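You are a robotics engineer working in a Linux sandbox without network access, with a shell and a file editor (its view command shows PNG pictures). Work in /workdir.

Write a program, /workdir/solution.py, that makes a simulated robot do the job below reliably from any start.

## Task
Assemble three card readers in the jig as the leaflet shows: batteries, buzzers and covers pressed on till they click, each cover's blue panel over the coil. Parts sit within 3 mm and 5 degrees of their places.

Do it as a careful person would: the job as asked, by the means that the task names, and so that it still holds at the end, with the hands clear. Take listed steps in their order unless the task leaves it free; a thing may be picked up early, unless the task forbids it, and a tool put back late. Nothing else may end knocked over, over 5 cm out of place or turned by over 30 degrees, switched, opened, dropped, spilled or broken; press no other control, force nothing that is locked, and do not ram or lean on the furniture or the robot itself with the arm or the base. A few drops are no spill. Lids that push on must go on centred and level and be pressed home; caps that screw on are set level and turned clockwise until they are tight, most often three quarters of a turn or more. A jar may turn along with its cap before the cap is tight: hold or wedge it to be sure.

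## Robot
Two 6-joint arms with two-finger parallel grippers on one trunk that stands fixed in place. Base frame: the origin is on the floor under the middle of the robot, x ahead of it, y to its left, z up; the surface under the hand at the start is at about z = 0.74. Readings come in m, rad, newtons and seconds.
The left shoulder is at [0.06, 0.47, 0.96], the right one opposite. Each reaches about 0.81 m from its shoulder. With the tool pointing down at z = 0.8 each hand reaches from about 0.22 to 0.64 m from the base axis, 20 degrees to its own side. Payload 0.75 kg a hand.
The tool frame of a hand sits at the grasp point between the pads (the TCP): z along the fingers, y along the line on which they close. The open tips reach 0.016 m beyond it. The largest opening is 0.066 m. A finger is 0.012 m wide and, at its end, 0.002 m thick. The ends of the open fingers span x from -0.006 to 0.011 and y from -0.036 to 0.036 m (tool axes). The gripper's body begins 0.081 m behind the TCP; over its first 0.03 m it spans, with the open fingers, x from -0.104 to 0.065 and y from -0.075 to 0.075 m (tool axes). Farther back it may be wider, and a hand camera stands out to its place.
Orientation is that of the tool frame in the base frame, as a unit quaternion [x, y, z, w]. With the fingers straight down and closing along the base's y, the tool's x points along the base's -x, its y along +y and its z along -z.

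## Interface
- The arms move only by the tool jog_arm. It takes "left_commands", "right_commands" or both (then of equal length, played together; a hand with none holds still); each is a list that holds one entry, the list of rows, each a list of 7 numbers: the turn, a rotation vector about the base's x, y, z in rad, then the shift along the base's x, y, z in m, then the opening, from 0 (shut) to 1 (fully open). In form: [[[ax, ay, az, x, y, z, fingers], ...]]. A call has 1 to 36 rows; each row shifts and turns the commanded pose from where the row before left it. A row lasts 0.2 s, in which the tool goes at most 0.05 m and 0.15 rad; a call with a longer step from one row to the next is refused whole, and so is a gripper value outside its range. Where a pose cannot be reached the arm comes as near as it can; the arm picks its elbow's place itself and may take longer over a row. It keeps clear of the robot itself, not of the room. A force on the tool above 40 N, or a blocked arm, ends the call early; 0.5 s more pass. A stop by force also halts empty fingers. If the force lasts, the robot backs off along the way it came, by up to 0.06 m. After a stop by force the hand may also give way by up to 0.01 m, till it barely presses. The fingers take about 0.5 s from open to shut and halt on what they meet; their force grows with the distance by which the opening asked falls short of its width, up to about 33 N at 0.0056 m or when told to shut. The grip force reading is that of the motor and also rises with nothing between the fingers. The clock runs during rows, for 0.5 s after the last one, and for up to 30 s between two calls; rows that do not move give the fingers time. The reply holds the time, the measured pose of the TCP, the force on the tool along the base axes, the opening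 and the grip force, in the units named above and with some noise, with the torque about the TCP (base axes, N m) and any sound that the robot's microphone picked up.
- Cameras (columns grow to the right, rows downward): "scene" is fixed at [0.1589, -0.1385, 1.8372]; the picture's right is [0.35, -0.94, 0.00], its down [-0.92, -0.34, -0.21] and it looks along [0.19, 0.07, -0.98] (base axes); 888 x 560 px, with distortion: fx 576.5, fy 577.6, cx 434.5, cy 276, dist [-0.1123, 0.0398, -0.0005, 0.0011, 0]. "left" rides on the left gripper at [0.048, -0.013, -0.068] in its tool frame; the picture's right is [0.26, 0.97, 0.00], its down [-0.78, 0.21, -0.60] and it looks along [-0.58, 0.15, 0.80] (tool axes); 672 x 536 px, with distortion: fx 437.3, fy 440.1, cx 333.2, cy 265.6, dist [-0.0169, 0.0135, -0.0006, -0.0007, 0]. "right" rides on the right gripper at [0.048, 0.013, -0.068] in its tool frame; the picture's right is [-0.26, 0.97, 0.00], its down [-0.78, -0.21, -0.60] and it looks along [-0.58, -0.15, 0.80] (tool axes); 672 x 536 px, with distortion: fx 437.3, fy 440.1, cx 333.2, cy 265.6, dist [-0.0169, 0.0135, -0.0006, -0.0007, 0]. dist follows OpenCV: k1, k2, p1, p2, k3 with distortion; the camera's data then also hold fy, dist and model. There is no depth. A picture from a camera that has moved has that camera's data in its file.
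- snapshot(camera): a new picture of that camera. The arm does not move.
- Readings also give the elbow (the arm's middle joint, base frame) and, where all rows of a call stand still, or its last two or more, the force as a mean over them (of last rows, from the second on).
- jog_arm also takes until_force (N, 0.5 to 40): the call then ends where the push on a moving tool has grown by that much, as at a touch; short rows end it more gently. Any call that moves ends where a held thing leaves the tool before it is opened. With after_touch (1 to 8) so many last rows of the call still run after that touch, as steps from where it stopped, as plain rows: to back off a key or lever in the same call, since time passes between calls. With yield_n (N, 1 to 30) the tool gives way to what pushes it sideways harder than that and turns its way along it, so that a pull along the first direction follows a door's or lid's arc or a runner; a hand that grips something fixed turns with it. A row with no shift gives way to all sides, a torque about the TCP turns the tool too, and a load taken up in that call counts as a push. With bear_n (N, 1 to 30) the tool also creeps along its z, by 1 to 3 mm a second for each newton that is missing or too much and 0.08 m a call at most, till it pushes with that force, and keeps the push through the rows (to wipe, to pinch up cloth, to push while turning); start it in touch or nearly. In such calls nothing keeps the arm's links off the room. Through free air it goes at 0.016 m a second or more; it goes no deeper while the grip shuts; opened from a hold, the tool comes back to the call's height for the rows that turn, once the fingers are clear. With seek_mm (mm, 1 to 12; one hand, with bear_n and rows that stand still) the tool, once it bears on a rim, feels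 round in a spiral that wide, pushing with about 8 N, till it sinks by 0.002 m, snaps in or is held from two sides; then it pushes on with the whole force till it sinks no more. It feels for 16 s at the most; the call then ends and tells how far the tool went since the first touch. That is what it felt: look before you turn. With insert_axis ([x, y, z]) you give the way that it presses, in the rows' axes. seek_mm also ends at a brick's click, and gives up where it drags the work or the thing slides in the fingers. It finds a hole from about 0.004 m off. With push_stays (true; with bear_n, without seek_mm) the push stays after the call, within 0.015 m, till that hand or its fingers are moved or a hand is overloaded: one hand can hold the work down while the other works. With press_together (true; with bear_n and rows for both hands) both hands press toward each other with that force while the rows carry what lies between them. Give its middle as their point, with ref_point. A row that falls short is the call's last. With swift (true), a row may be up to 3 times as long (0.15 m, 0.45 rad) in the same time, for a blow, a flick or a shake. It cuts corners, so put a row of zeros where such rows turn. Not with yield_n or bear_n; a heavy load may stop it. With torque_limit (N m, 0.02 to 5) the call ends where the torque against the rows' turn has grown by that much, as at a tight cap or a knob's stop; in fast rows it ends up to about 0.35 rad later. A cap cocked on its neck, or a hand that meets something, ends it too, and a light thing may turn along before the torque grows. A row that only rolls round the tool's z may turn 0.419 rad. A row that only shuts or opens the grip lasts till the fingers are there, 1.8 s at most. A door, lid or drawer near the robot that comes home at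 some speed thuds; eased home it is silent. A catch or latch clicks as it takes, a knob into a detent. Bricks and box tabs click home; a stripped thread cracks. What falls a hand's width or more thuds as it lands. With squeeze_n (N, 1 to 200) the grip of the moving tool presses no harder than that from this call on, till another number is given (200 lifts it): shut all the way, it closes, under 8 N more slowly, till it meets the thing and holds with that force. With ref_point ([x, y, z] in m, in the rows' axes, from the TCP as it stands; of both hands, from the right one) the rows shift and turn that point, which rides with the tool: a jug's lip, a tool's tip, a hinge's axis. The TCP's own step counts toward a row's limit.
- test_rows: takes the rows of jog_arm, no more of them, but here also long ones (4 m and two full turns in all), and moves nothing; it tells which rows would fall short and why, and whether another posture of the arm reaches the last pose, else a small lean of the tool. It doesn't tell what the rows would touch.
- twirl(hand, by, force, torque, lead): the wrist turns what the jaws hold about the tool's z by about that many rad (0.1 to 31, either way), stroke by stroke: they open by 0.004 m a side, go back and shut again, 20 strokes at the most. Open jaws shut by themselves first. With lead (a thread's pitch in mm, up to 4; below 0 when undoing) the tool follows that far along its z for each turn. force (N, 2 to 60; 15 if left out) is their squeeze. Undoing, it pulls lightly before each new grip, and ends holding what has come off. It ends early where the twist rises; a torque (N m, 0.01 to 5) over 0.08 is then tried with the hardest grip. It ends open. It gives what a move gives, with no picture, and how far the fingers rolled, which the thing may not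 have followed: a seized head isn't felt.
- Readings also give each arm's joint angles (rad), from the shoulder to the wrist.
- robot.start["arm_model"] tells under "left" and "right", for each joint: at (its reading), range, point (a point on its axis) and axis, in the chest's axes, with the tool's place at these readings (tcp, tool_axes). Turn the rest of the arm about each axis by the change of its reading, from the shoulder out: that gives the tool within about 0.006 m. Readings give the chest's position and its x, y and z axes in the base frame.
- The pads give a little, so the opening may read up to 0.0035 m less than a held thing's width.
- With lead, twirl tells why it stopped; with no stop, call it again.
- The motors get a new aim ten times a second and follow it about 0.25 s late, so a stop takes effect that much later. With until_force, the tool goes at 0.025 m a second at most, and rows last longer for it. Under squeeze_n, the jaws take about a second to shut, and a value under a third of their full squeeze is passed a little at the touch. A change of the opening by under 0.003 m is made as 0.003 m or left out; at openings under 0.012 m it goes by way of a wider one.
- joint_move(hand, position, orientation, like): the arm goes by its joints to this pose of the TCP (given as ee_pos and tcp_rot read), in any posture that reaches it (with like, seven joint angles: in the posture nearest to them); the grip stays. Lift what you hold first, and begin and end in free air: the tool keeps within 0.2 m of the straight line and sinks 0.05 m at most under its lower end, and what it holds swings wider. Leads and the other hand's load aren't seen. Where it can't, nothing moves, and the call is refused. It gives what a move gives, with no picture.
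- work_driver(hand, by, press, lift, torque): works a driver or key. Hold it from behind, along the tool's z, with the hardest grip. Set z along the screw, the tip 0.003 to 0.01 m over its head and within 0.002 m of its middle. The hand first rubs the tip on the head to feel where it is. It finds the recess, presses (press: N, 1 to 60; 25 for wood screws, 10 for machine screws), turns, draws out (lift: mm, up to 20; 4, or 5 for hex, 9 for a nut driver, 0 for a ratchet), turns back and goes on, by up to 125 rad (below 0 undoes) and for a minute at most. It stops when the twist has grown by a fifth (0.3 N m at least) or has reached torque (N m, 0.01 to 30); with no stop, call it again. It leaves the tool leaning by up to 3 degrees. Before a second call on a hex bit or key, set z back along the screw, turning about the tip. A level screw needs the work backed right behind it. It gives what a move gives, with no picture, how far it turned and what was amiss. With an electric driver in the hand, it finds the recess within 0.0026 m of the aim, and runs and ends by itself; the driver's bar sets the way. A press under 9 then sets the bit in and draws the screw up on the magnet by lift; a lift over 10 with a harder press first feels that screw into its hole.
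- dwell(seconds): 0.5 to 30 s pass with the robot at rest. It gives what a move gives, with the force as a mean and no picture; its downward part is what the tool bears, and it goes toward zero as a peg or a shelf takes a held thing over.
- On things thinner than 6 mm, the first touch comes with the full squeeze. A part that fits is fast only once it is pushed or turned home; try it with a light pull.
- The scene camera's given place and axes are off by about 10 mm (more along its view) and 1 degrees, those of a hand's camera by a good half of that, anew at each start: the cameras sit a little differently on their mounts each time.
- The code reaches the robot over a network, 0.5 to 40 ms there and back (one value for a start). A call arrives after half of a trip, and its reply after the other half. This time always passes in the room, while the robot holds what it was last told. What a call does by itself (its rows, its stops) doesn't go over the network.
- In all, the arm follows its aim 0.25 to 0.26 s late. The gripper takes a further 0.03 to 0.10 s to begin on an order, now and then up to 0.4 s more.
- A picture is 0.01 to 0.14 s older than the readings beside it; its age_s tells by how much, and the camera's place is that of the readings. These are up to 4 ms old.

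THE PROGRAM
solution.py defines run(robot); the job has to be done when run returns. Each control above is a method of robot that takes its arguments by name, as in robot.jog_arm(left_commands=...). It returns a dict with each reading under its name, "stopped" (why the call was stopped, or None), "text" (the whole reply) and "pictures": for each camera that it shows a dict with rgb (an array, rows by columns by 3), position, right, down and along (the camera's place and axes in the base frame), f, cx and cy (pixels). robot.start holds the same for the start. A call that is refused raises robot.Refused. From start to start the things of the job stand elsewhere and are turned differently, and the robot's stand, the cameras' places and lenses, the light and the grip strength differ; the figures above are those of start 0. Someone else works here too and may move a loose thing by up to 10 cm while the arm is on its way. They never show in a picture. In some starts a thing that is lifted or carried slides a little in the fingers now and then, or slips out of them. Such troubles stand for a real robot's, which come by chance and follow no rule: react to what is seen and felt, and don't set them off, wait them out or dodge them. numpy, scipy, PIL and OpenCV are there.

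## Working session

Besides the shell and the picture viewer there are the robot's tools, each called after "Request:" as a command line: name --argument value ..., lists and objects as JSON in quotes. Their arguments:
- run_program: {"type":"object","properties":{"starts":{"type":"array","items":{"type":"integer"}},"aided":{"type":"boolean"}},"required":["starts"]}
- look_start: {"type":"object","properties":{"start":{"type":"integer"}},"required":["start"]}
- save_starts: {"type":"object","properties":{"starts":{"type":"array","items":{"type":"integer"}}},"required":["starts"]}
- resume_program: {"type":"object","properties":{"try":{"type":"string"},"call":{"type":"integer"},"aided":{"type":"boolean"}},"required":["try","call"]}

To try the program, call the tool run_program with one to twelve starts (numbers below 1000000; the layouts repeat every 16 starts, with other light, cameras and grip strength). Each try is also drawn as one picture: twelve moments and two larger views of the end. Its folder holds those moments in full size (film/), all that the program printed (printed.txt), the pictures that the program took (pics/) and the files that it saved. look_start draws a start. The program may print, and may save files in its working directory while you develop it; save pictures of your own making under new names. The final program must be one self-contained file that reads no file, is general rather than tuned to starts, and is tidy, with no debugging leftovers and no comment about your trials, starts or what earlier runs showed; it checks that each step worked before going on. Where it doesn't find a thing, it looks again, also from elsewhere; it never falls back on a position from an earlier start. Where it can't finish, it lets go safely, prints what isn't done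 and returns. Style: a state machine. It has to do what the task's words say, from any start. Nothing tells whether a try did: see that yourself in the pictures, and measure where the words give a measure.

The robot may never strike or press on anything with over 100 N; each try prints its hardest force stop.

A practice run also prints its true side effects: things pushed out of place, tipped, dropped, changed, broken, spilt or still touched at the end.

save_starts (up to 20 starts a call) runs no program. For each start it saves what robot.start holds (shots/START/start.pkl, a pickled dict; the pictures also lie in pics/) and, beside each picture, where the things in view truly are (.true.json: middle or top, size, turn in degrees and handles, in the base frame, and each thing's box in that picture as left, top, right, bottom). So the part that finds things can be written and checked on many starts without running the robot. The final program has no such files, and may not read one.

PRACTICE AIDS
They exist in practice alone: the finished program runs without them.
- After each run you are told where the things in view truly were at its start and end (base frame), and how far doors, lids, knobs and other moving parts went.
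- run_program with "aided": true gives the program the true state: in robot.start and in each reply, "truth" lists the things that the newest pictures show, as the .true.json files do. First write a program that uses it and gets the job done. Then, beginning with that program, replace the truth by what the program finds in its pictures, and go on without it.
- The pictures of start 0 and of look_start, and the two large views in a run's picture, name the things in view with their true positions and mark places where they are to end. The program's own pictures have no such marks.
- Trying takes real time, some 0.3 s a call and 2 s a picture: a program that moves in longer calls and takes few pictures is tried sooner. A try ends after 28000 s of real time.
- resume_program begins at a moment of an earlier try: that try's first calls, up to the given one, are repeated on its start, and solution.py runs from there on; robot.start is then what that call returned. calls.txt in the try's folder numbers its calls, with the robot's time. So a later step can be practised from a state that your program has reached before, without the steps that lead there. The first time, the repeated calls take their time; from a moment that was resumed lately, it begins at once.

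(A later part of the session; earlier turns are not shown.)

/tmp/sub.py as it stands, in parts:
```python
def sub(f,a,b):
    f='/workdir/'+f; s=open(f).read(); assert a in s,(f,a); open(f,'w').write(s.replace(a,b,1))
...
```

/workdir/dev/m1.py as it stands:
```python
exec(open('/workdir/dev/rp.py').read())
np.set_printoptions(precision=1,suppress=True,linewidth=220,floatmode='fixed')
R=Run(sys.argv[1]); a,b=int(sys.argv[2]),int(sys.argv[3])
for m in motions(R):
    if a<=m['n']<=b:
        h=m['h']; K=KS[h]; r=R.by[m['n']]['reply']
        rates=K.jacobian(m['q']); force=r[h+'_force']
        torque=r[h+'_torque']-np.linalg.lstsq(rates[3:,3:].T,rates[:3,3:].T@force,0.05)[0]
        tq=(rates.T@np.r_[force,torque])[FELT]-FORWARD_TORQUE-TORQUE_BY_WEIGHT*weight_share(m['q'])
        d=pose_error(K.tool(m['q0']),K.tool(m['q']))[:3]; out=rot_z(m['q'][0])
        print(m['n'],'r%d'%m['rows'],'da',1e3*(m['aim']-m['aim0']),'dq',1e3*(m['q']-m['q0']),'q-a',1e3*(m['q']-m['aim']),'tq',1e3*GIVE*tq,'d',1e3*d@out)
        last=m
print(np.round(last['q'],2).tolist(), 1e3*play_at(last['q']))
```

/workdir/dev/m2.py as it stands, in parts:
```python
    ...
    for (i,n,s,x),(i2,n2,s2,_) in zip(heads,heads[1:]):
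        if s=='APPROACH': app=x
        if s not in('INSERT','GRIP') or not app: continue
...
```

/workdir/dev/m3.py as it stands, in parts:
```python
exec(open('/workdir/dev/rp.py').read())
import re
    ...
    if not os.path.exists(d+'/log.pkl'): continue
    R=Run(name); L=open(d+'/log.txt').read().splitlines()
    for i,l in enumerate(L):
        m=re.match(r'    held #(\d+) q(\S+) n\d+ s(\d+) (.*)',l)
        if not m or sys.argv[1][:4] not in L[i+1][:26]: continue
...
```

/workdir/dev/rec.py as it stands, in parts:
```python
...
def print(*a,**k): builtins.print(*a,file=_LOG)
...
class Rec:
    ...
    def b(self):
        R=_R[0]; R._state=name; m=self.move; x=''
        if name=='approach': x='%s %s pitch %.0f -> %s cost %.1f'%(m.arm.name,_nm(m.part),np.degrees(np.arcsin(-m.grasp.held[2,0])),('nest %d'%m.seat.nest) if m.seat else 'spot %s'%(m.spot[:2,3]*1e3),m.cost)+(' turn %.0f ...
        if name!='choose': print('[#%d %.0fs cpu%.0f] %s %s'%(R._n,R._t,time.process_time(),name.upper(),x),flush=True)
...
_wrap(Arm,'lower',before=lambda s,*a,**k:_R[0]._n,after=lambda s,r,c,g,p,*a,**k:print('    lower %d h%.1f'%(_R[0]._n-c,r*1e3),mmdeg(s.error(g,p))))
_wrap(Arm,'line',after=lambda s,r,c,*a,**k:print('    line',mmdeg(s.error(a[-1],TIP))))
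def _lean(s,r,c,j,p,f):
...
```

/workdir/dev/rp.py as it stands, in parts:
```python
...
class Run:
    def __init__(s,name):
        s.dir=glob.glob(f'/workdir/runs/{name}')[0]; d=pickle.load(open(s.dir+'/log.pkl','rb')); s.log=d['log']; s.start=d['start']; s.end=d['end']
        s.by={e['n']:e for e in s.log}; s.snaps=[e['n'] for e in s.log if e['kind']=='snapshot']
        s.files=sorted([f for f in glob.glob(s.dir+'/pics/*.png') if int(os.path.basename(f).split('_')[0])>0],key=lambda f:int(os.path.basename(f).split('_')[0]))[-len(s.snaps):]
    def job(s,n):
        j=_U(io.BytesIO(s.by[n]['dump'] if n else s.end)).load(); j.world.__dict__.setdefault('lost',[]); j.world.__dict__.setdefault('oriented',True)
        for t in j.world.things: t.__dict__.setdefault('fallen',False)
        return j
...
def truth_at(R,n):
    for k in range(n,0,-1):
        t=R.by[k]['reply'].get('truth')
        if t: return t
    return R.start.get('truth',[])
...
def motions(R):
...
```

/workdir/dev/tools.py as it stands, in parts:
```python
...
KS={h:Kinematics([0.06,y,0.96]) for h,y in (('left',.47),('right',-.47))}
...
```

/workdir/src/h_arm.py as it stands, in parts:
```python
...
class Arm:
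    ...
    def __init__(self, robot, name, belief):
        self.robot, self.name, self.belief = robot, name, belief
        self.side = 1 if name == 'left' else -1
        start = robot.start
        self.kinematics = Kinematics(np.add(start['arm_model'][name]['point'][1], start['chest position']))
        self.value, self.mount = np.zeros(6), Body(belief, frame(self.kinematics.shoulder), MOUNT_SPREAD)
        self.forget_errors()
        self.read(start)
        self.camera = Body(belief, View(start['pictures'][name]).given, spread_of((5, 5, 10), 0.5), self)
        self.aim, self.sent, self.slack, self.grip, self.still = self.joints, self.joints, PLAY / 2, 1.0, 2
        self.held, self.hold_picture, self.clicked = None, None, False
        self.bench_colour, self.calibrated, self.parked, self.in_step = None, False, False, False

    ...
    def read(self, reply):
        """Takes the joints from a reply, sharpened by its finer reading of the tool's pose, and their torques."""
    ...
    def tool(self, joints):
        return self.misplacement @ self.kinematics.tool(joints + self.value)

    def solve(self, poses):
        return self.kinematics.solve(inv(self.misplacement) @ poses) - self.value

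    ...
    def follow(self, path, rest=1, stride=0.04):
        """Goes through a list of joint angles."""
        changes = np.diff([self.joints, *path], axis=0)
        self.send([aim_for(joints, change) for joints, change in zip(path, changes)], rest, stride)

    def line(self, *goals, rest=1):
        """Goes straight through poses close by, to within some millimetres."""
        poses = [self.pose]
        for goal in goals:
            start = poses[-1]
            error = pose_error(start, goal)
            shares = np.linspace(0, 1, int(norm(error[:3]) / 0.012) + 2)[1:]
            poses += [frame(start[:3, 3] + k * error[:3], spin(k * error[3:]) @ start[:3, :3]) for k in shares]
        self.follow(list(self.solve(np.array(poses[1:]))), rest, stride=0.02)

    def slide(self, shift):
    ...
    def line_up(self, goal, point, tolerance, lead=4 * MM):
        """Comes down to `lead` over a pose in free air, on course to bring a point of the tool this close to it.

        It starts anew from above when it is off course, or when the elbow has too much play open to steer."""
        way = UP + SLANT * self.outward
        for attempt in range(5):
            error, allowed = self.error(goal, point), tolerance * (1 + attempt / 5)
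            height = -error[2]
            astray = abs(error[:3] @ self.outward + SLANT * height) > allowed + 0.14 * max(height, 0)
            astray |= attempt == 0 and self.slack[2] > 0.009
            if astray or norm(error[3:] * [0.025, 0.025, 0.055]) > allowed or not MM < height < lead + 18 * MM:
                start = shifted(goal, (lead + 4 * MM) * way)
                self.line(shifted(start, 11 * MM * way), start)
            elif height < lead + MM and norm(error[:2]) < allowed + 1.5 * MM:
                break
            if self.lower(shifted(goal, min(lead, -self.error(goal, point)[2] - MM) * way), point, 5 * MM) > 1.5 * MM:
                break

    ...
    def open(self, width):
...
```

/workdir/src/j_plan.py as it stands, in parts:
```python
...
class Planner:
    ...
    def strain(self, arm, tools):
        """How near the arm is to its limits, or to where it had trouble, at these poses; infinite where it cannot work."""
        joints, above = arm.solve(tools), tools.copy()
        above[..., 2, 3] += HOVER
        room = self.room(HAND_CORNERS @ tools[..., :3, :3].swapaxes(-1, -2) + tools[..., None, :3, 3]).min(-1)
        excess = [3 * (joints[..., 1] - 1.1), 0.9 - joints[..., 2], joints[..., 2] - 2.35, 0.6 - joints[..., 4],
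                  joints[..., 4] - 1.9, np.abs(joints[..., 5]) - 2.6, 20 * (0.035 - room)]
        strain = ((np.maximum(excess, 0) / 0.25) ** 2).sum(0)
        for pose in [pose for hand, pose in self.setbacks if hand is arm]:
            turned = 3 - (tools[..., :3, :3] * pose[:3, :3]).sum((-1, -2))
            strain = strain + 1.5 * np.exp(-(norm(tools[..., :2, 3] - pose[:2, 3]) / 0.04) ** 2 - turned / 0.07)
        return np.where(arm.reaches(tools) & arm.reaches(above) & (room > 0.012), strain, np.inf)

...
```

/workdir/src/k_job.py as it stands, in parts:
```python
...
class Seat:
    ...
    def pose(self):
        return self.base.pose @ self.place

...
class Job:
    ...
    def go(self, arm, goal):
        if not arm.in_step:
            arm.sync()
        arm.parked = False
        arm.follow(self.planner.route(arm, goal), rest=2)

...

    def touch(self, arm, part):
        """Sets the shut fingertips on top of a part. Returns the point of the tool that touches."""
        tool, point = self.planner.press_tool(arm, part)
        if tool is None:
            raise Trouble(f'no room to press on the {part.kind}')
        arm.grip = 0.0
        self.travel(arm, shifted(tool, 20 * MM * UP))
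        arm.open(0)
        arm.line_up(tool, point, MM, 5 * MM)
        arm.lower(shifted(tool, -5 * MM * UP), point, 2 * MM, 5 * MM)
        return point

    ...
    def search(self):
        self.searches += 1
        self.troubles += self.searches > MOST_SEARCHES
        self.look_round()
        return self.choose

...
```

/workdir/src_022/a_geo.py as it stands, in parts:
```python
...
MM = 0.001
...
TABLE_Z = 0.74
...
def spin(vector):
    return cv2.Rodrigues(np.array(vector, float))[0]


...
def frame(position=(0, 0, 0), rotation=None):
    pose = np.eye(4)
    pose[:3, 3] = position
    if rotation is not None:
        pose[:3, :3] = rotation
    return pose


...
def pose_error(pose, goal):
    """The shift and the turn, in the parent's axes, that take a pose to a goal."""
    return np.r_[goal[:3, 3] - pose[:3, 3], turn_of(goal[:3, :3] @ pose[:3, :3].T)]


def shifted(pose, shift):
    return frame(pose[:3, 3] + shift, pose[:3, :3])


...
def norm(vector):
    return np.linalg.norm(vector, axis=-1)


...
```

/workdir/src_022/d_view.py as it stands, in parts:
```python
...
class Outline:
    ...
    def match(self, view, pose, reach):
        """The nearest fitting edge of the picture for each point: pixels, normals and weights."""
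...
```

```bash
cd /workdir && cat > dev/m4.py <<'EOF'
exec(open('/workdir/dev/rp.py').read())
import re
np.set_printoptions(precision=1,suppress=True,linewidth=220,floatmode='fixed')
rows=[]
for d in sorted(sum([glob.glob('/workdir/runs/'+p) for p in sys.argv[2:]],[])):
    name=os.path.basename(d)
    if not os.path.exists(d+'/log.pkl'): continue
    R=Run(name); L=open(d+'/log.txt').read().splitlines(); app=''
    num=lambda l:np.array(l[l.index('[')+1:l.index(']')].split(),float)
    for i,l in enumerate(L):
        if 'APPROACH' in l: app=l
        if l.startswith('    lower'): low=l
        m=re.match(r'    held #(\d+) q(\S+) n\d+ s(\d+) (.*)',l)
        if not m or sys.argv[1][:4] not in app or not L[i-2].startswith('    open 0.0'): continue
        n=int(m.group(1)); j=R.job(n); arm=j.move.arm; P=arm.held.pose
        e=num(low)[:3]@P[:3,:3]; pitch=int(re.search(r'pitch (\S+)',app).group(1))
        rot=num(low)[3:]@P[:3,:3]
        rows.append((abs(num(l)[4]),name[4:],n,arm.name[0],'pitch',pitch,'foam' if P[2,3]>TABLE_Z+0.041 else 'table','err',e,'roll err %.1f'%rot[1],'groll %.0f'%np.degrees(np.arcsin(j.move.grasp.pose[2,1])),num(l)))
rows.sort(key=lambda r:-r[0])
for r in rows[:int(os.environ.get('N',30))]: print(*r[1:])
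for g in('foam','table'):
    for a,b in((0,6),(10,16),(20,60)):
        v=[r[0] for r in rows if r[6]==g and a<=abs(r[5])<=b]
        if v: print(g,a,b,len(v),'mean %.1f p90 %.1f'%(np.mean(v),np.percentile(v,90)))
pickle.dump(rows,open('/tmp/m4.pkl','wb'))
EOF
export OMP_NUM_THREADS=1 OPENBLAS_NUM_THREADS=1; python3 dev/m4.py board '024*' '023*' '022*' 2>&1 | sed -E 's/ +/ /g; s/\[ /[/g'
```

```text
start132 247 l pitch -30 foam err [-1.3 -0.1 -0.1] roll err -0.7 groll 0 [0.2 0.2 2.1 0.1 -7.0 -0.1]
start118 213 r pitch 15 foam err [-2.5 -0.0 1.5] roll err 0.3 groll 0 [0.2 0.1 2.1 -0.4 -6.6 -0.2]
start146 242 l pitch -15 foam err [-1.1 -1.2 -0.7] roll err -0.5 groll 0 [0.1 0.3 2.2 0.4 -6.5 -0.1]
start138 259 l pitch 20 foam err [-1.1 -0.9 -0.1] roll err -0.5 groll 0 [0.2 0.5 2.2 0.0 -6.4 -0.2]
start142 323 r pitch -40 foam err [-3.5 0.9 0.3] roll err 0.5 groll 0 [0.2 1.7 2.2 0.4 -6.2 0.3]
start117 199 r pitch -20 foam err [-2.4 -0.3 -0.1] roll err 0.4 groll 0 [0.2 -0.1 1.8 0.2 -5.9 -0.2]
start116 244 l pitch -30 foam err [-1.8 -0.8 -0.7] roll err -0.7 groll 0 [0.2 0.1 1.3 0.2 -5.5 -0.0]
start139 289 r pitch -15 foam err [-2.4 1.0 0.7] roll err 0.5 groll 0 [0.1 -0.2 1.4 -0.6 -5.5 0.1]
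start112 194 l pitch -20 foam err [-0.7 0.2 -0.5] roll err -0.9 groll 0 [0.1 1.0 1.7 0.5 -5.3 -0.3]
start126 320 l pitch 45 foam err [-1.2 -0.2 0.8] roll err -0.6 groll 0 [0.3 -0.2 1.7 0.2 -5.2 0.2]
start120 218 l pitch 5 foam err [-1.0 -1.2 0.2] roll err -0.4 groll 0 [0.1 1.3 1.6 0.4 -5.0 0.1]
start119 357 r pitch 40 foam err [-1.5 0.2 0.0] roll err 0.1 groll 0 [0.1 0.3 1.7 0.2 -4.8 0.3]
start123 278 l pitch 0 foam err [2.6 2.4 -0.1] roll err -0.1 groll 0 [-0.2 0.1 1.7 -0.2 4.8 0.3]
start119 296 r pitch -5 foam err [-2.1 0.7 1.3] roll err 0.5 groll 0 [0.1 0.4 1.4 -0.3 -4.7 -0.1]
start124 332 l pitch 5 foam err [-0.5 -0.2 -0.3] roll err -0.2 groll 0 [0.1 0.3 1.3 0.5 -4.6 -0.2]
start135 257 r pitch -5 foam err [-1.2 -0.0 0.7] roll err 0.5 groll 0 [0.2 0.0 1.4 -0.1 -4.5 -0.2]
start115 234 l pitch 35 foam err [-1.3 -1.1 -0.4] roll err -0.2 groll 0 [0.1 1.2 1.9 0.4 -4.4 0.2]
start131 277 l pitch 35 foam err [-1.7 -0.5 -0.5] roll err -0.3 groll 0 [0.0 1.9 0.8 0.8 -4.4 0.6]
start117 246 l pitch 35 foam err [-2.1 -0.5 -0.3] roll err -0.5 groll 0 [0.4 2.9 3.3 -0.1 -4.1 -1.3]
start124 241 r pitch 15 foam err [-1.6 0.1 0.6] roll err 0.5 groll 0 [0.1 0.2 0.9 -0.2 -4.1 -0.3]
start138 215 l pitch 0 foam err [1.4 1.0 1.1] roll err 0.0 groll 0 [-0.1 0.3 1.0 -0.4 4.1 0.0]
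start144 207 l pitch -15 foam err [-0.9 -1.8 -0.7] roll err -0.3 groll 0 [0.2 1.0 2.3 0.3 -4.1 0.1]
start134 234 r pitch 15 foam err [-1.2 -0.2 0.2] roll err 0.2 groll 0 [0.2 -0.8 1.2 -0.4 -4.0 -0.3]
start127 270 l pitch -20 foam err [-0.8 -0.5 -0.4] roll err -0.4 groll 0 [-0.1 0.5 0.8 0.2 -3.9 -0.2]
start114 239 l pitch -15 foam err [-0.8 -0.7 0.4] roll err -0.6 groll 0 [-0.1 2.4 1.6 0.1 -3.8 0.1]
start142 371 l pitch 45 foam err [-0.2 -0.3 -0.2] roll err -0.7 groll 0 [0.1 0.7 0.6 0.1 -3.7 -0.1]
start113 211 l pitch 0 foam err [-0.5 -0.8 -0.8] roll err -0.7 groll 0 [-0.0 0.4 0.5 -0.7 -3.4 0.0]
start133 203 r pitch -20 foam err [-1.8 0.7 0.2] roll err 0.5 groll 0 [0.2 1.0 0.8 -0.2 -3.4 -0.3]
start135 289 r pitch 35 foam err [-2.4 0.6 0.4] roll err 0.4 groll 0 [-0.0 0.2 1.3 0.1 -3.4 0.4]
start125 216 l pitch -20 foam err [-0.1 0.4 -0.5] roll err -0.8 groll 0 [0.0 0.5 0.2 -0.0 -3.3 -0.3]
foam 0 6 60 mean 1.5 p90 3.5
foam 10 16 18 mean 2.6 p90 5.8
foam 20 60 31 mean 3.3 p90 5.9
table 0 6 21 mean 0.4 p90 0.7
table 10 16 7 mean 0.4 p90 0.6
table 20 60 22 mean 0.3 p90 0.9
```

```bash
cd /workdir && cat > dev/m5.py <<'EOF'
exec(open('/workdir/dev/rp.py').read())
import re
np.set_printoptions(precision=1,suppress=True,linewidth=220,floatmode='fixed')
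rows=[]
for d in sorted(sum([glob.glob('/workdir/runs/'+p) for p in sys.argv[1:]],[])):
    name=os.path.basename(d)
    if not os.path.exists(d+'/log.pkl'): continue
    R=Run(name); M=motions(R); grp=0; prev=None
    for m in M:
        if m['state']!=prev: grp+=1; prev=m['state']
        if m['state'] not in('insert','grip','set_down','press') or m['rows']<3: continue
        K=KS[m['h']]; zs=[K.tool(q)[2,3] for q in m['path']]
        if not zs[-1]<zs[-3]-0.004: continue
        dq=m['path'][-1]-m['path'][-3]
        r=R.by[m['n']]['reply']
        rows.append(dict(name=name,n=m['n'],h=m['h'],g=grp,state=m['state'],q=m['q'],aim=m['aim'],res=m['q']-m['aim'],dq=dq,path=m['path'],q0=m['q0'],aim0=m['aim0']))
pickle.dump(rows,open('/tmp/m5.pkl','wb'))
print(len(rows))
res=np.array([r['res'] for r in rows])*1e3; dq=np.array([r['dq'] for r in rows])*1e3; q=np.array([r['q'] for r in rows])
for j in range(6):
    for a,b in((-999,-20),(-20,-8),(-8,-3),(-3,3),(3,8),(8,20),(20,999)):
        k=(dq[:,j]>=a)&(dq[:,j]<b)
        if k.sum()>5: print(j,a,b,k.sum(),'res %.1f sd %.1f'%(res[k,j].mean(),res[k,j].std()))
for a,b in((0,.7),(.7,.8),(.8,.9),(.9,1.1),(1.1,1.4),(1.4,1.8),(1.8,3)):
    k=(q[:,2]>=a)&(q[:,2]<b); print('elbow',a,b,k.sum(),'dq',dq[k].mean(0),'res',res[k].mean(0),res[k].std(0))
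EOF
export OMP_NUM_THREADS=1 OPENBLAS_NUM_THREADS=1; python3 dev/m5.py '024*' '023*' 2>&1 | sed -E 's/ +/ /g; s/\[ /[/g';  python3 dev/m1.py 024_start138 260 284 | sed -E 's/ +/ /g; s/\[ /[/g'
```

```text
2439
0 -8 -3 10 res -0.3 sd 1.8
0 -3 3 2428 res -0.1 sd 1.9
1 -3 3 16 res -2.3 sd 12.5
1 3 8 242 res -9.5 sd 10.6
1 8 20 862 res 5.9 sd 5.2
1 20 999 1318 res 4.5 sd 5.3
2 -3 3 99 res -8.2 sd 8.2
2 3 8 224 res -1.2 sd 9.6
2 8 20 1389 res 6.3 sd 8.9
2 20 999 726 res 5.7 sd 9.2
3 -999 -20 6 res 8.3 sd 2.8
3 -20 -8 91 res 7.7 sd 9.1
3 -8 -3 423 res 2.0 sd 3.8
3 -3 3 1200 res 0.2 sd 2.9
3 3 8 569 res -2.6 sd 4.0
3 8 20 114 res -3.9 sd 7.7
3 20 999 36 res -0.3 sd 10.0
4 -999 -20 785 res 1.4 sd 6.2
4 -20 -8 1403 res 0.2 sd 6.1
4 -8 -3 49 res 0.0 sd 5.0
4 -3 3 127 res -6.5 sd 6.4
4 3 8 75 res -9.0 sd 7.4
5 -999 -20 67 res -1.1 sd 9.2
5 -20 -8 210 res -0.2 sd 5.4
5 -8 -3 483 res -0.2 sd 4.9
5 -3 3 1011 res 0.1 sd 3.8
5 3 8 504 res -0.1 sd 4.1
5 8 20 135 res -0.0 sd 5.0
5 20 999 29 res -1.0 sd 6.5
elbow 0 0.7 114 dq [0.0 14.1 23.3 0.9 -20.0 -2.6] res [-0.3 6.4 11.7 -1.0 -0.6 0.3] [1.6 8.0 13.5 5.2 8.1 5.3]
elbow 0.7 0.8 184 dq [0.2 15.0 17.0 1.3 -15.6 -2.6] res [0.7 5.5 4.0 -1.1 0.3 0.4] [2.1 8.8 12.2 7.6 6.8 5.4]
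elbow 0.8 0.9 715 dq [-0.0 16.8 17.4 0.6 -16.7 -0.5] res [-0.2 3.8 5.7 0.0 -0.9 -0.1] [1.8 8.3 10.7 5.4 7.0 4.3]
elbow 0.9 1.1 631 dq [-0.0 17.0 17.3 -0.2 -16.9 0.5] res [-0.1 2.2 5.4 0.1 -1.5 -0.3] [1.5 8.5 9.7 3.8 6.7 3.7]
elbow 1.1 1.4 344 dq [-0.0 19.5 17.0 -0.4 -19.3 0.8] res [-0.1 4.0 4.0 0.5 1.1 0.2] [1.8 5.2 6.8 3.1 5.2 3.9]
elbow 1.4 1.8 270 dq [-0.1 21.9 15.6 1.1 -20.8 -1.2] res [-0.1 3.9 3.0 -0.3 2.0 0.0] [2.0 4.2 5.6 3.7 5.1 5.2]
elbow 1.8 3 181 dq [-0.3 26.1 14.5 7.0 -24.5 -7.7] res [-0.1 2.1 0.7 0.2 2.8 -0.3] [2.7 4.8 4.5 5.7 5.3 6.9]
260 r14 da [94.7 726.9 -1409.6 -197.8 637.4 520.1] dq [91.7 714.9 -1412.3 -196.2 639.6 511.4] q-a [-3.4 7.6 15.2 -3.2 -1.8 -4.5] tq [8.0 4.2 6.5] d [224.0 38.5 11.5]
262 r3 da [-1.9 30.5 16.4 8.2 -36.7 -13.9] dq [1.1 21.3 32.4 9.4 -48.1 -17.4] q-a [-0.4 -1.5 31.3 -2.0 -13.2 -8.0] tq [1.4 0.7 6.7] d [-1.4 1.4 -22.0]
263 r1 da [3.1 2.5 -0.0 -0.1 -3.4 2.0] dq [1.3 0.8 0.4 -0.1 -1.7 -0.1] q-a [-2.1 -3.3 31.7 -1.9 -11.4 -10.1] tq [0.5 3.3 6.2] d [0.0 0.8 -0.6]
264 r5 da [-3.1 -2.5 0.0 0.1 3.4 -2.0] dq [-1.2 4.7 -7.1 3.5 7.0 1.9] q-a [-0.2 3.9 24.6 1.4 -7.8 -6.2] tq [4.7 6.9 0.7] d [-0.3 0.1 -0.5]
265 r1 da [-3.6 5.1 -3.4 0.6 -0.4 -4.1] dq [-1.3 3.9 -1.5 -0.3 1.2 -2.0] q-a [2.0 2.8 26.4 0.5 -6.3 -4.1] tq [0.5 10.2 1.0] d [-0.4 -0.8 -2.0]
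266 r6 da [3.6 -5.1 3.4 -0.6 0.4 4.1] dq [0.8 -8.5 2.0 -8.7 -2.0 8.8] q-a [-0.8 -0.7 25.1 -7.5 -8.7 0.6] tq [-3.4 3.3 4.3] d [1.1 -1.1 4.1]
267 r1 da [4.4 10.3 -7.0 -0.2 -4.6 3.1] dq [3.5 3.3 2.2 1.3 -9.1 0.1] q-a [-1.7 -7.7 34.3 -6.1 -13.1 -2.4] tq [3.7 2.9 6.6] d [0.5 2.2 -2.5]
268 r2 da [0.0 0.0 0.0 0.0 0.0 0.0] dq [0.2 0.4 0.1 -0.3 -0.0 0.0] q-a [-1.6 -7.3 34.5 -6.3 -13.2 -2.3] tq [0.9 1.8 6.8] d [-0.1 0.0 -0.3]
270 r6 da [-4.0 -8.4 11.7 0.9 -1.8 -5.1] dq [-1.7 5.9 -5.7 4.5 12.1 -4.1] q-a [0.7 7.0 17.1 -2.7 0.7 -1.3] tq [3.4 11.7 -0.5] d [-1.8 0.0 -1.8]
271 r1 da [-0.5 5.0 -4.9 0.1 0.1 -0.5] dq [-0.4 6.2 -9.2 0.2 1.7 0.1] q-a [0.8 8.2 12.8 -2.5 2.4 -0.7] tq [2.0 11.1 0.2] d [0.9 -0.2 -0.9]
272 r6 da [0.5 -5.0 4.9 -0.1 -0.1 0.5] dq [-0.9 -18.3 29.9 4.5 -14.0 -8.2] q-a [-0.6 -5.2 37.8 2.1 -11.5 -9.4] tq [8.2 4.5 6.6] d [-1.5 -0.1 2.3]
273 r1 da [-2.2 12.9 -10.6 0.5 -1.4 -3.0] dq [-0.8 6.9 -5.5 2.1 -0.6 -1.9] q-a [0.8 -11.2 42.8 3.6 -10.6 -8.3] tq [-9.5 4.9 5.4] d [0.4 -0.1 -2.3]
274 r6 da [2.2 -12.9 10.6 -0.5 1.4 3.0] dq [-0.0 -1.4 1.9 -7.3 3.7 3.7] q-a [-1.4 0.3 34.1 -3.2 -8.4 -7.6] tq [1.3 -3.8 7.5] d [-1.1 -1.2 -0.3]
275 r1 da [4.2 3.9 2.5 0.2 -7.4 1.8] dq [0.0 0.1 0.1 0.6 -2.9 1.5] q-a [-5.6 -3.4 31.8 -2.8 -3.9 -7.8] tq [-9.9 -8.5 10.6] d [0.5 0.1 -0.0]
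276 r1 da [0.0 1.4 0.6 0.2 -1.9 -0.8] dq [0.1 0.1 -0.2 -0.2 -0.4 -0.0] q-a [-5.5 -4.7 30.9 -3.2 -2.4 -7.1] tq [-15.2 -4.8 9.1] d [0.1 0.0 0.0]
277 r1 da [0.0 -3.3 -1.6 -0.6 4.6 1.8] dq [1.8 3.7 -8.0 -0.2 3.1 5.0] q-a [-3.7 2.3 24.5 -2.7 -4.0 -3.9] tq [-3.6 8.0 0.6] d [0.6 1.2 0.2]
278 r6 da [-4.2 -1.9 -1.5 0.1 4.6 -2.9] dq [-0.0 -14.4 14.1 -0.1 -6.7 -5.1] q-a [0.5 -10.2 40.1 -3.0 -15.3 -6.2] tq [5.5 5.8 4.1] d [0.2 -0.2 4.5]
279 r1 da [-0.3 15.7 -12.7 0.4 -2.6 -1.4] dq [0.0 14.7 -13.8 -0.1 2.0 3.7] q-a [0.9 -11.2 39.1 -3.5 -10.6 -1.1] tq [-16.5 1.8 3.3] d [0.6 0.0 -4.7]
280 r6 da [0.3 -15.7 12.7 -0.4 2.6 1.4] dq [-0.1 -5.6 -7.5 -3.7 10.6 1.3] q-a [0.5 -1.1 18.9 -6.9 -2.7 -1.1] tq [3.0 3.6 6.6] d [0.6 -0.5 5.4]
281 r1 da [4.9 7.4 -1.3 0.1 -7.5 2.5] dq [1.0 7.3 2.9 0.2 -6.1 1.6] q-a [-3.5 -1.2 23.0 -6.8 -1.3 -2.0] tq [-7.2 5.7 6.1] d [-0.8 0.5 -5.3]
282 r1 da [0.0 3.5 1.5 0.6 -4.7 -1.9] dq [0.2 0.3 -0.2 0.5 -2.6 -0.0] q-a [-3.3 -4.4 21.4 -6.9 0.7 -0.1] tq [-16.7 0.0 8.3] d [0.5 0.1 -0.0]
283 r1 da [-1.2 3.6 -0.5 0.5 -2.5 -2.3] dq [-0.6 1.1 -2.3 1.3 0.1 0.2] q-a [-2.7 -7.0 19.6 -6.1 3.3 2.4] tq [-21.4 -5.1 9.6] d [0.4 -0.1 0.1]
284 r1 da [0.0 -5.4 -2.2 -0.9 7.2 2.9] dq [-0.0 0.1 -0.2 0.3 -0.3 -0.0] q-a [-2.7 -1.4 21.6 -4.9 -4.2 -0.5] tq [-14.9 -0.0 3.7] d [0.1 0.0 0.0]
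[-0.94, 1.11, 0.67, 0.36, 1.24, -1.02] [4.5 36.4 15.0 4.5 6.5 3.5]
```

```bash
cd /workdir && cat > dev/m6.py <<'EOF'
exec(open('/workdir/dev/rp.py').read())
import re
np.set_printoptions(precision=2,suppress=True,linewidth=220,floatmode='fixed')
pairs=[];first=[]; cross=[]
for d in sorted(sum([glob.glob('/workdir/runs/'+p) for p in sys.argv[1:]],[])):
    if not os.path.exists(d+'/log.txt'): continue
    L=open(d+'/log.txt').read().splitlines(); app=''; prev=[]; st=''
    num=lambda l:np.array(l[l.index('[')+1:l.index(']')].split(),float)
    for i,l in enumerate(L):
        if l.startswith('[#'):
            prev=[]; st=l.split()[3]
            if 'APPROACH' in l: app=l.split()[4]
        if l.startswith('    line') and L[i+1].startswith('    lower') and st in('INSERT','GRIP'):
            e=num(l); e[1]*=-1 if app=='left' else 1
            if prev: pairs.append((prev[-1],np.mean(prev,0),e,len(prev),st))
            else: first.append(e)
            prev.append(e)
a=np.array([p[0] for p in pairs]); m=np.array([p[1] for p in pairs]); b=np.array([p[2] for p in pairs])
print(len(first),len(pairs)); print('first mean',np.mean(first,0),'sd',np.std(first,0)); print('later mean',b.mean(0),'sd',b.std(0))
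for nm,x in(('prev',a),('mean',m)):
    g=(x*b).sum(0)/(x*x).sum(0); print(nm,'gain',g,'rms',np.sqrt((b**2).mean(0)),'->',np.sqrt(((b-g*x)**2).mean(0)))
k=np.array([p[3]>=2 for p in pairs]); x=m[k]; bb=b[k]; g=(x*bb).sum(0)/(x*x).sum(0); print('n>=2',k.sum(),'gain',g,'rms',np.sqrt((bb**2).mean(0)),'->',np.sqrt(((bb-g*x)**2).mean(0)))
EOF
export OMP_NUM_THREADS=1 OPENBLAS_NUM_THREADS=1; python3 dev/m6.py '024*' '023*' '022*' 2>&1
```

```text
1143 1818
first mean [ 0.79  0.62  1.13  0.02 -0.11  0.02] sd [1.11 1.14 1.97 0.23 0.20 0.18]
later mean [ 1.18  1.13  2.08  0.04 -0.18  0.00] sd [0.97 0.99 2.23 0.26 0.21 0.18]
prev gain [0.73 0.72 0.83 0.71 0.78 0.42] rms [1.52 1.51 3.05 0.26 0.27 0.18] -> [0.92 0.94 1.64 0.18 0.17 0.16]
mean gain [0.76 0.76 0.91 0.80 0.86 0.56] rms [1.52 1.51 3.05 0.26 0.27 0.18] -> [0.88 0.90 1.50 0.16 0.15 0.16]
n>=2 1231 gain [0.84 0.83 0.92 0.88 0.93 0.66] rms [1.58 1.55 3.19 0.27 0.29 0.18] -> [0.80 0.82 1.47 0.16 0.15 0.15]
```

```bash
cd /workdir && ./pl 024_start141 | grep -B14 -A14 "force" | cut -c1-190 | head -60; grep -l "stopped in row" runs/02[1234]*/log.txt | while read f; do echo $f; grep -E "^[a-z_]+: .*stopped" $f | cut -c1-150; done
```

```text
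[#880 1078s] GRIP 
 line [1.9 0.2 0.8 0.1 -0.4 0.2]
 lower 2 h-0.4 [1.6 0.3 0.4 0.1 -0.4 0.2]
 line [0.8 -0.1 -2.0 0.1 -0.1 0.2]
 lower 1 h-3.3 [3.9 0.4 3.3 0.1 -0.5 0.2]
 line [1.7 0.1 -1.0 0.2 -0.4 -0.0]
 lower 1 h-2.4 [2.0 -0.0 2.4 0.2 -0.6 -0.1]
 line [2.6 0.3 1.7 0.2 -0.5 -0.1]
 lower 1 h-3.0 [2.3 0.3 3.0 0.3 -0.6 -0.1]
 line [2.1 0.3 0.9 0.2 -0.4 -0.1]
 lower 1 h-6.8 [4.1 0.6 6.8 0.4 -1.1 -0.2]
 line [3.0 -0.1 1.7 0.1 -0.7 -0.0]
 lower 1 h-4.7 [3.2 0.2 4.7 0.2 -0.9 -0.0]
 lower 5 h-0.5 [1.4 0.2 0.5 0.2 -0.6 -0.1]
 #901 stopped in row 1 (right hand): the force on the tool passed its limit at 40 N (the readings are from after the stop); the commanded pose is now the measured one ['stopped in row 1 (rig
grip: the right arm was stopped: stopped in row 1 (right hand): the force on the tool passed its limit at 40 N (the readings are from after the stop); the commanded pose is now the measured 
[#901 1099s] RECOVER 
 look #907 r: cove q1.00 s2
[#907 1104s] APPROACH right cove(651,-379) pitch -5 -> spot [340.0 -80.0] cost 10.1
 look #910 r: cove q1.00 s1
[#910 1116s] GRIP 
 line [0.4 2.2 2.1 0.1 -0.4 -0.2]
 lower 1 h-0.6 [0.5 1.8 0.6 0.0 -0.4 0.1]
 lower 5 h-0.3 [1.4 0.1 0.3 -0.0 -0.4 -0.2]
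 open 0.0 -> 53.6
 line [2.0 0.2 2.3 0.0 -0.4 0.1]
 held #922 q0.97 n456 s21 [-1.3 -0.0 0.1 -0.0 5.3 -0.1]
 look #922 r: cove q0.97 s21
[#922 1127s] BRING 
[#924 1137s] SET_DOWN 
runs/023_start129/log.txt
bring: the left arm was stopped: stopped in row 5 (left hand): the held thing left the tool; the commanded pose is now the measured one
bring: the left arm was stopped: stopped in row 8 (left hand): the held thing left the tool; the commanded pose is now the measured one
runs/024_start138/log.txt
insert: the left arm was stopped: stopped in row 5 (left hand): the held thing left the tool; the commanded pose is now the measured one
runs/024_start141/log.txt
grip: the right arm was stopped: stopped in row 1 (right hand): the force on the tool passed its limit at 40 N (the readings are from after the stop);
```

```bash
cd /workdir && export OMP_NUM_THREADS=1 OPENBLAS_NUM_THREADS=1; python3 dev/m1.py 024_start141 889 903 | sed -E 's/ +/ /g; s/\[ /[/g'; python3 - <<'EOF'
exec(open('/workdir/dev/rp.py').read())
R=Run('024_start141')
for n in range(896,903):
    r=R.by[n]['reply']; print(n,R.by[n]['kind'],r['right_force'],r['right_torque'],r['right_gripper_width'],r['right_ee_pos'],r['right_joint angles'])
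print(R.by[901]['reply']['text'][:600])
print([t for t in truth_at(R,879) if 'cover' in t['name']][:3])
EOF
./pl 024_start141 | grep -B3 "#880" | cut -c1-150
```

```text
889 r1 da [-1.0 11.8 -1.2 -0.2 -10.6 -0.2] dq [0.3 10.8 3.8 -0.2 -11.4 -0.0] q-a [2.1 2.1 5.8 0.0 10.6 -1.8] tq [1.7 5.6 7.6] d [-0.6 0.2 -7.5]
890 r6 da [1.0 -11.8 1.2 0.2 10.6 0.2] dq [-0.4 -11.1 6.2 -0.0 2.5 0.1] q-a [0.7 2.8 10.8 -0.2 2.4 -1.8] tq [1.8 -0.4 7.6] d [-0.3 -0.2 4.7]
891 r1 da [-1.7 7.6 5.5 -0.2 -13.1 -0.7] dq [0.4 9.1 -0.1 -1.5 -7.4 0.0] q-a [2.8 4.4 5.2 -1.6 8.2 -1.1] tq [1.1 6.8 8.1] d [-0.1 0.0 -5.3]
892 r6 da [1.7 -7.6 -5.5 0.2 13.1 0.7] dq [-0.5 -9.8 -1.3 1.4 7.3 -1.2] q-a [0.6 2.1 9.4 -0.3 2.4 -2.9] tq [-3.6 2.0 2.5] d [0.6 -0.1 6.1]
893 r1 da [-1.2 15.4 -6.8 -0.1 -8.7 -0.5] dq [0.6 16.3 0.9 -1.6 -4.3 0.6] q-a [2.4 2.9 17.2 -1.8 6.8 -1.8] tq [-1.4 11.5 6.4] d [-2.2 0.1 -10.0]
894 r6 da [1.2 -15.4 6.8 0.1 8.7 0.5] dq [-0.4 -13.7 -3.4 4.0 9.5 0.3] q-a [0.8 4.6 6.9 2.0 7.5 -1.9] tq [2.3 -0.3 7.7] d [1.5 0.5 9.1]
895 r1 da [-2.8 12.9 -5.2 0.2 -7.9 -2.3] dq [-0.6 10.9 1.9 -0.1 -9.4 0.3] q-a [3.1 2.6 14.0 1.7 6.1 0.7] tq [-0.5 6.6 7.4] d [-0.6 -0.3 -6.9]
896 r1 da [-0.8 6.9 3.3 -0.2 -10.3 -0.0] dq [0.4 8.4 -1.6 0.0 -9.5 -0.4] q-a [4.3 4.0 9.1 1.9 6.9 0.4] tq [-5.7 0.1 7.8] d [0.8 0.3 -4.4]
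897 r1 da [-0.8 6.4 2.6 -0.2 -9.1 -0.1] dq [-1.1 9.6 2.1 -0.1 -5.1 -0.1] q-a [4.1 7.3 8.6 2.0 10.8 0.4] tq [-1.1 10.5 6.7] d [-1.4 -0.7 -6.4]
898 r1 da [3.5 3.2 2.3 -0.7 -5.2 4.1] dq [0.5 0.9 -0.5 -1.3 -7.0 2.4] q-a [1.1 5.1 5.8 1.3 9.0 -1.3] tq [-0.4 5.7 6.3] d [1.4 0.1 -0.2]
899 r1 da [-0.8 3.5 1.6 -0.0 -5.2 -0.5] dq [-0.2 2.3 -1.0 -0.3 -5.5 -0.3] q-a [1.7 3.9 3.2 1.1 8.7 -1.1] tq [1.4 1.4 7.4] d [0.9 -0.1 -1.0]
900 r1 da [-0.8 4.4 1.6 -0.1 -6.0 -0.4] dq [0.1 5.4 -0.2 -0.2 -3.0 0.1] q-a [2.7 4.9 1.3 1.0 11.6 -0.7] tq [-2.9 0.6 7.7] d [-0.4 0.1 -3.1]
901 r1 da [0.0 0.0 0.0 0.0 0.0 0.0] dq [-0.2 -0.9 3.4 0.0 -4.2 -0.3] q-a [2.5 4.0 4.7 1.0 7.4 -0.9] tq [5.6 -1.2 6.8] d [0.0 -0.1 -0.4]
902 r1 da [0.0 0.0 0.0 0.0 0.0 0.0] dq [0.2 -2.0 -4.2 0.1 3.8 0.2] q-a [2.7 2.1 0.5 1.1 11.2 -0.7] tq [2.7 12.8 -0.7] d [0.8 0.1 2.4]
903 r4 da [0.0 -67.1 -30.7 2.8 97.5 -8.0] dq [0.2 -35.2 -32.2 2.2 98.9 -6.9] q-a [2.9 34.0 -0.9 0.5 12.6 0.4] tq [33.1 17.1 -0.5] d [-4.7 0.0 29.2]
[0.18, 1.05, 0.73, -0.07, 1.27, 1.73] [4.5 36.0 15.0 4.5 6.5 3.5]
896 jog_arm [-2.1, -1.0, 4.2] [-0.01, 0.26, -0.04] 0.0661 [0.6564, -0.3741, 0.7765] [0.183, 1.068, 0.0, 0.766, -0.075, 1.194, 1.738]
897 jog_arm [-12.5, -2.2, 2.9] [0.02, 0.2, -0.06] 0.0661 [0.6552, -0.375, 0.7701] [0.182, 1.077, 0.0, 0.768, -0.075, 1.189, 1.738]
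898 jog_arm [-5.7, -2.0, 2.8] [0.04, 0.18, -0.04] 0.0661 [0.6565, -0.3746, 0.7699] [0.182, 1.079, 0.0, 0.768, -0.077, 1.182, 1.74]
899 jog_arm [1.5, 0.3, 2.6] [0.01, 0.24, -0.05] 0.0661 [0.6574, -0.3746, 0.7689] [0.182, 1.08, 0.0, 0.766, -0.077, 1.176, 1.74]
900 jog_arm [-0.4, -1.2, 3.6] [0.01, 0.26, -0.02] 0.0661 [0.657, -0.3746, 0.7658] [0.182, 1.086, 0.0, 0.766, -0.077, 1.173, 1.74]
901 jog_arm [7.8, 2.3, 1.6] [-0.18, 0.17, 0.0] 0.054 [0.6571, -0.3747, 0.7654] [0.182, 1.086, 0.0, 0.77, -0.077, 1.169, 1.74]
902 jog_arm [-15.1, -3.1, 1.3] [-0.01, -0.25, 0.0] 0.058 [0.6579, -0.3744, 0.7678] [0.182, 1.084, 0.0, 0.766, -0.077, 1.173, 1.74]
t: 1099.2
left_ee_pos: [0.2699, 0.4707, 0.969]
left_tcp_rot: [-0.027, 0.999, -0.012, -0.014]
left_force: [0.3, 0.2, -0.6]
left_mean force: [0.43, 0.0, 0.07]
left_torque: [0.01, -0.01, -0.03]
left_gripper_width: 0.0358
left_grip_force: 0.0
left_joint angles: [-0.026, -0.431, 0.0, 2.302, 0.024, 1.299, 0.021]
left_elbow: [-0.011, 0.468, 1.257]
right_ee_pos: [0.6571, -0.3747, 0.7654]
right_tcp_rot: [0.692, 0.719, 0.027, 0.063]
right_force: [7.8, 2.3, 1.6]
right_mean force: [-2.01, -0.57, 5.27]
right_torque: [-0.18, 0.17, 0.0]
right_gripper_width: 0.054
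right_grip_force: 33.0
right_joint angles: [0
[{'name': 'reader cover', 'centre': [0.66, -0.372, 0.75], 'size': [0.054, 0.112, 0.021], 'yaw': 4.0, 'tilt': 0, 'foot_top_z': [0.74, 0.761]}, {'name': 'reader cover', 'centre': [0.507, -0.041, 0.777], 'size': [0.054, 0.112, 0.021], 'yaw': -90.0, 'tilt': 0, 'foot_top_z': [0.766, 0.787]}, {'name': 'reader cover', 'centre': [0.507, -0.13, 0.777], 'size': [0.054, 0.112, 0.021], 'yaw': -90.0, 'tilt': 0, 'foot_top_z': [0.766, 0.787]}]
 look #877 r: cove q0.93 s1, jig q0.77 s2, chas q0.73 s0, boar q0.78 s0, buzz q0.53 s0
 offset [0.4 0.0 -0.1 0.2 0.3 -0.0]
[#877 1065s] APPROACH right cove(656,-379) pitch 5 -> spot [320.0 -70.0] cost 8.7
 look #880 r: cove q1.00 s1
[#880 1078s] GRIP 
```

```bash
cd /workdir && cat dev/sub.py && cat build.py && cp -r src src_024 && python3 - <<'EOF'
exec(open('dev/sub.py').read())
sub('src/h_arm.py','''    def line(self, *goals, rest=1):
        """Goes straight through poses close by, to within some millimetres."""
        poses = [self.pose]
        for goal in goals:
            start = poses[-1]
            error = pose_error(start, goal)
            shares = np.linspace(0, 1, int(norm(error[:3]) / 0.012) + 2)[1:]
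            poses += [frame(start[:3, 3] + k * error[:3], spin(k * error[3:]) @ start[:3, :3]) for k in shares]
        self.follow(list(self.solve(np.array(poses[1:]))), rest, stride=0.02)
''','''    def line(self, goal, rest=1):
        """Goes straight to a pose close by, to within some millimetres."""
        start, error = self.pose, pose_error(self.pose, goal)
        shares = np.linspace(0, 1, int(norm(error[:3]) / 0.012) + 2)[1:]
        poses = [frame(start[:3, 3] + k * error[:3], spin(k * error[3:]) @ start[:3, :3]) for k in shares]
        self.follow(list(self.solve(np.array(poses))), rest, stride=0.02)
''')
sub('src/h_arm.py','''                start = shifted(goal, (lead + 4 * MM) * way)
                self.line(shifted(start, 11 * MM * way), start)
''','''                start = shifted(goal, (lead + 4 * MM) * way)
                self.line(shifted(start, self.miss + 11 * MM * way), rest=0)
                self.line(shifted(start, self.miss))
                self.miss = np.clip(self.miss + 0.6 * self.error(start, point)[:3], -4 * MM, 6 * MM)
''')
sub('src/h_arm.py','''        It starts anew from above when it is off course, or when the elbow has too much play open to steer."""''',
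'''        It starts anew from above when it is off course, or when the elbow has too much play open to steer.
        The arm misses its start much alike each time that it comes to one place, so that is made up for."""''')
sub('src/h_arm.py','''        self.held, self.hold_picture, self.clicked = None, None, False
''','''        self.held, self.hold_picture, self.clicked, self.miss = None, None, False, np.zeros(3)
''')
sub('src/k_job.py','''        arm.parked = False
        arm.follow(''','''        arm.parked, arm.miss = False, np.zeros(3)
        arm.follow(''')
sub('src/j_plan.py','''        excess = [3 * (joints[..., 1] - 1.1), 0.9 - joints[..., 2], joints[..., 2] - 2.35, 0.6 - joints[..., 4],
                  joints[..., 4] - 1.9, np.abs(joints[..., 5]) - 2.6, 20 * (0.035 - room)]
''','''        _, shoulder, elbow, _, pitch, roll = np.moveaxis(joints, -1, 0)
        excess = [3 * (shoulder - 1.1), 0.9 - elbow, 3 * (0.65 - elbow), elbow - 2.35, 0.6 - pitch, pitch - 1.9,
                  np.abs(roll) - 2.6, 20 * (0.035 - room)]
''')
sub('src/k_job.py','''        arm.open(0)
        if not -4.5''','''        if part.kind == 'board':
            self.centre_board(arm, grasp)
        arm.open(0)
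        if not -4.5''')
sub('src/k_job.py','''    def touch(self, arm, part):''','''    def centre_board(self, arm, grasp):
        self.variant = getattr(self, 'variant', int(arm.value[0] * 1e6)) + 1
        print('    variant', self.variant % 2)
        if self.variant % 2:
            arm.open(0)
            arm.open(grasp.width + 3 * MM)
        else:
            arm.open(grasp.width + 1.0 * MM)

    def touch(self, arm, part):''')
EOF
sed -i 's/s.error(a\[-1\],TIP)/s.error(shifted(a[-1],-s.miss),TIP)/; s/after=lambda s,r,c,\*a,\*\*k:print(.    line.,/after=lambda s,r,c,*a,**k:k.get("rest")==0 or print("    line",/' dev/rec.py && grep -n "'line'" dev/rec.py; python3 build.py && python3 -c "import solution" && cat dev/simarm.py | head -60
```

```text
def sub(f,a,b):
    f='/workdir/'+f; s=open(f).read(); assert a in s,(f,a); open(f,'w').write(s.replace(a,b,1))
def between(f,a,b,new):
    """replace from the start of a up to the start of b"""
    f='/workdir/'+f; s=open(f).read(); i=s.index(a); j=s.index(b,i+1) if b else len(s); open(f,'w').write(s[:i]+new+s[j:])
import glob,sys,re,pickle,base64,zlib
src=''.join(open(f).read() for f in sorted(glob.glob('/workdir/src/*.py')))
if 'final' not in sys.argv:
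    job=src[src.index('    # States'):]
    names=[n for n in re.findall(r'    def (\w+)\(self\):',job)]
    src+='\nSTATES_DEV=%r\nRESUME=None\n'%names+open('/workdir/dev/rec.py').read()
    for a in sys.argv[1:]:
        if a.startswith('resume='):
            run,n,state=a[7:].split(':'); d=pickle.load(open(f'/workdir/runs/{run}/log.pkl','rb'))
            e=[e for e in d['log'] if e['n']==int(n)][0]
            src+='\nRESUME=(%r,%r,%r)\n'%(base64.b64encode(zlib.compress(e['dump'])),int(n)-1,state)
        else: src+='\n'+open(a).read()
open('/workdir/solution.py','w').write(src)
compile(src,'s','exec'); print('built',len(src.splitlines()),'lines')
57:_wrap(Arm,'line',after=lambda s,r,c,*a,**k:k.get("rest")==0 or print("    line",mmdeg(s.error(shifted(a[-1],-s.miss),TIP))))
built 2614 lines
# crude local model of the arm for controller tuning
exec(open('/workdir/dev/tools.py').read())
class Refused(Exception): pass
class Sim:
    Refused=Refused
    def __init__(s,seed):
        s.start=loadstart(6); s.K=KS['left']; s.rng=np.random.default_rng(seed); s.q=np.array(s.start['left_joint angles'])[JOINT_SLOTS]*JOINT_SIGNS['left']
        s.cmd=s.K.tool(s.q); s.used=s.cmd.copy(); s.a=s.q.copy(); s.n=0; s.floor=-1; s.F=0; s.off=np.eye(3); s.Rc=s.cmd[:3,:3]; s.low=1
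    def tick(s):
        r=s.rng
        turned=norm(turn_of(s.cmd[:3,:3]@s.Rc.T))>0.009
        if turned: s.Rc=s.cmd[:3,:3].copy(); s.used[:3,:3]=spin(r.normal(size=3)*0.003)@s.cmd[:3,:3]
        if turned or norm(s.cmd[:3,3]-s.used[:3,3])>0.001: s.used[:3,3]=s.cmd[:3,3]+r.normal(size=3)*.0003
        else: return
        s.a=s.K.solve(s.used)+r.normal(size=6)*[.4,.6,1.,.5,1.,.5]*1e-3
    def settle(s):
        l=weight_share(s.q); s.lo=np.array([-2.5,5.5,0,-2.5,-4.5,-2])*1e-3; s.pl=np.array([5,1.5+36*l,15.5,4.5,6.5,4])*1e-3
        new=np.clip(s.q,s.a+s.lo,s.a+s.lo+s.pl); s.q=new; s.low=min(s.low,s.K.tool(new)[2,3])
    def reply(s):
        r=s.rng; s.n+=1; s.q=s.q+0.015*(s.a+s.lo+s.pl/2-s.q)+r.normal(size=6)*1e-4
        sl=s.q-s.a-s.lo; t=np.zeros(6); t[FELT]=sl[FELT]/GIVE+FORWARD_TORQUE+TORQUE_BY_WEIGHT*weight_share(s.q)
        J=s.K.jacobian(s.q); F=np.linalg.solve(J.T,t)[:3]+r.normal(size=3)*.45; T=np.linalg.solve(J[3:,3:].T,t[3:])+r.normal(size=3)*.025; P=s.K.tool(s.q)
        return {'left_gripper_width':.066,'left_joint angles':np.insert(s.q*JOINT_SIGNS['left'],2,0),'left_ee_pos':P[:3,3]+r.normal(size=3)*1e-4,'left_tcp_rot':Rotation.from_matrix(P[:3,:3]).as_quat(),'left_force':F,'left_torque':T,'stopped':None,'text':''}
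    def joint_move(s,hand,position,orientation,like):
        s.cmd=frame(position,Rotation.from_quat(orientation).as_matrix()); s.tick(); s.settle(); return s.reply()
    def jog_arm(s,left_commands):
        for w in left_commands[0]:
            w=np.array(w); s.cmd=frame(s.cmd[:3,3]+w[3:6],spin(w[:3])@s.cmd[:3,:3]); s.tick(); s.settle()
        return s.reply()
POSES={'S':frame([0.50,0.01,0.83],hand_down(-45*DEG,28*DEG)),'M':frame([0.49,0.12,0.80],hand_down(-20*DEG,8*DEG)),'N':frame([0.38,0.27,0.79],hand_down(60*DEG,0)),'O':frame([0.45,0.2,0.79],hand_down(90*DEG,15*DEG))}
exec(open('/workdir/dev/trial.py').read())
def score(n=40,show=True):
    tot=0
    for name,pose in POSES.items():
        S=Sim(1); arm=Arm(S,'left',Belief()); arm.sync(); rng=np.random.default_rng(2)
        D=[trial(arm,pose,rng,lambda:S.n) for k in range(n)]; tot+=summary(name+' %.2f'%arm.joints[2],D,show)
    return tot
if __name__=='__main__': print(score())
```

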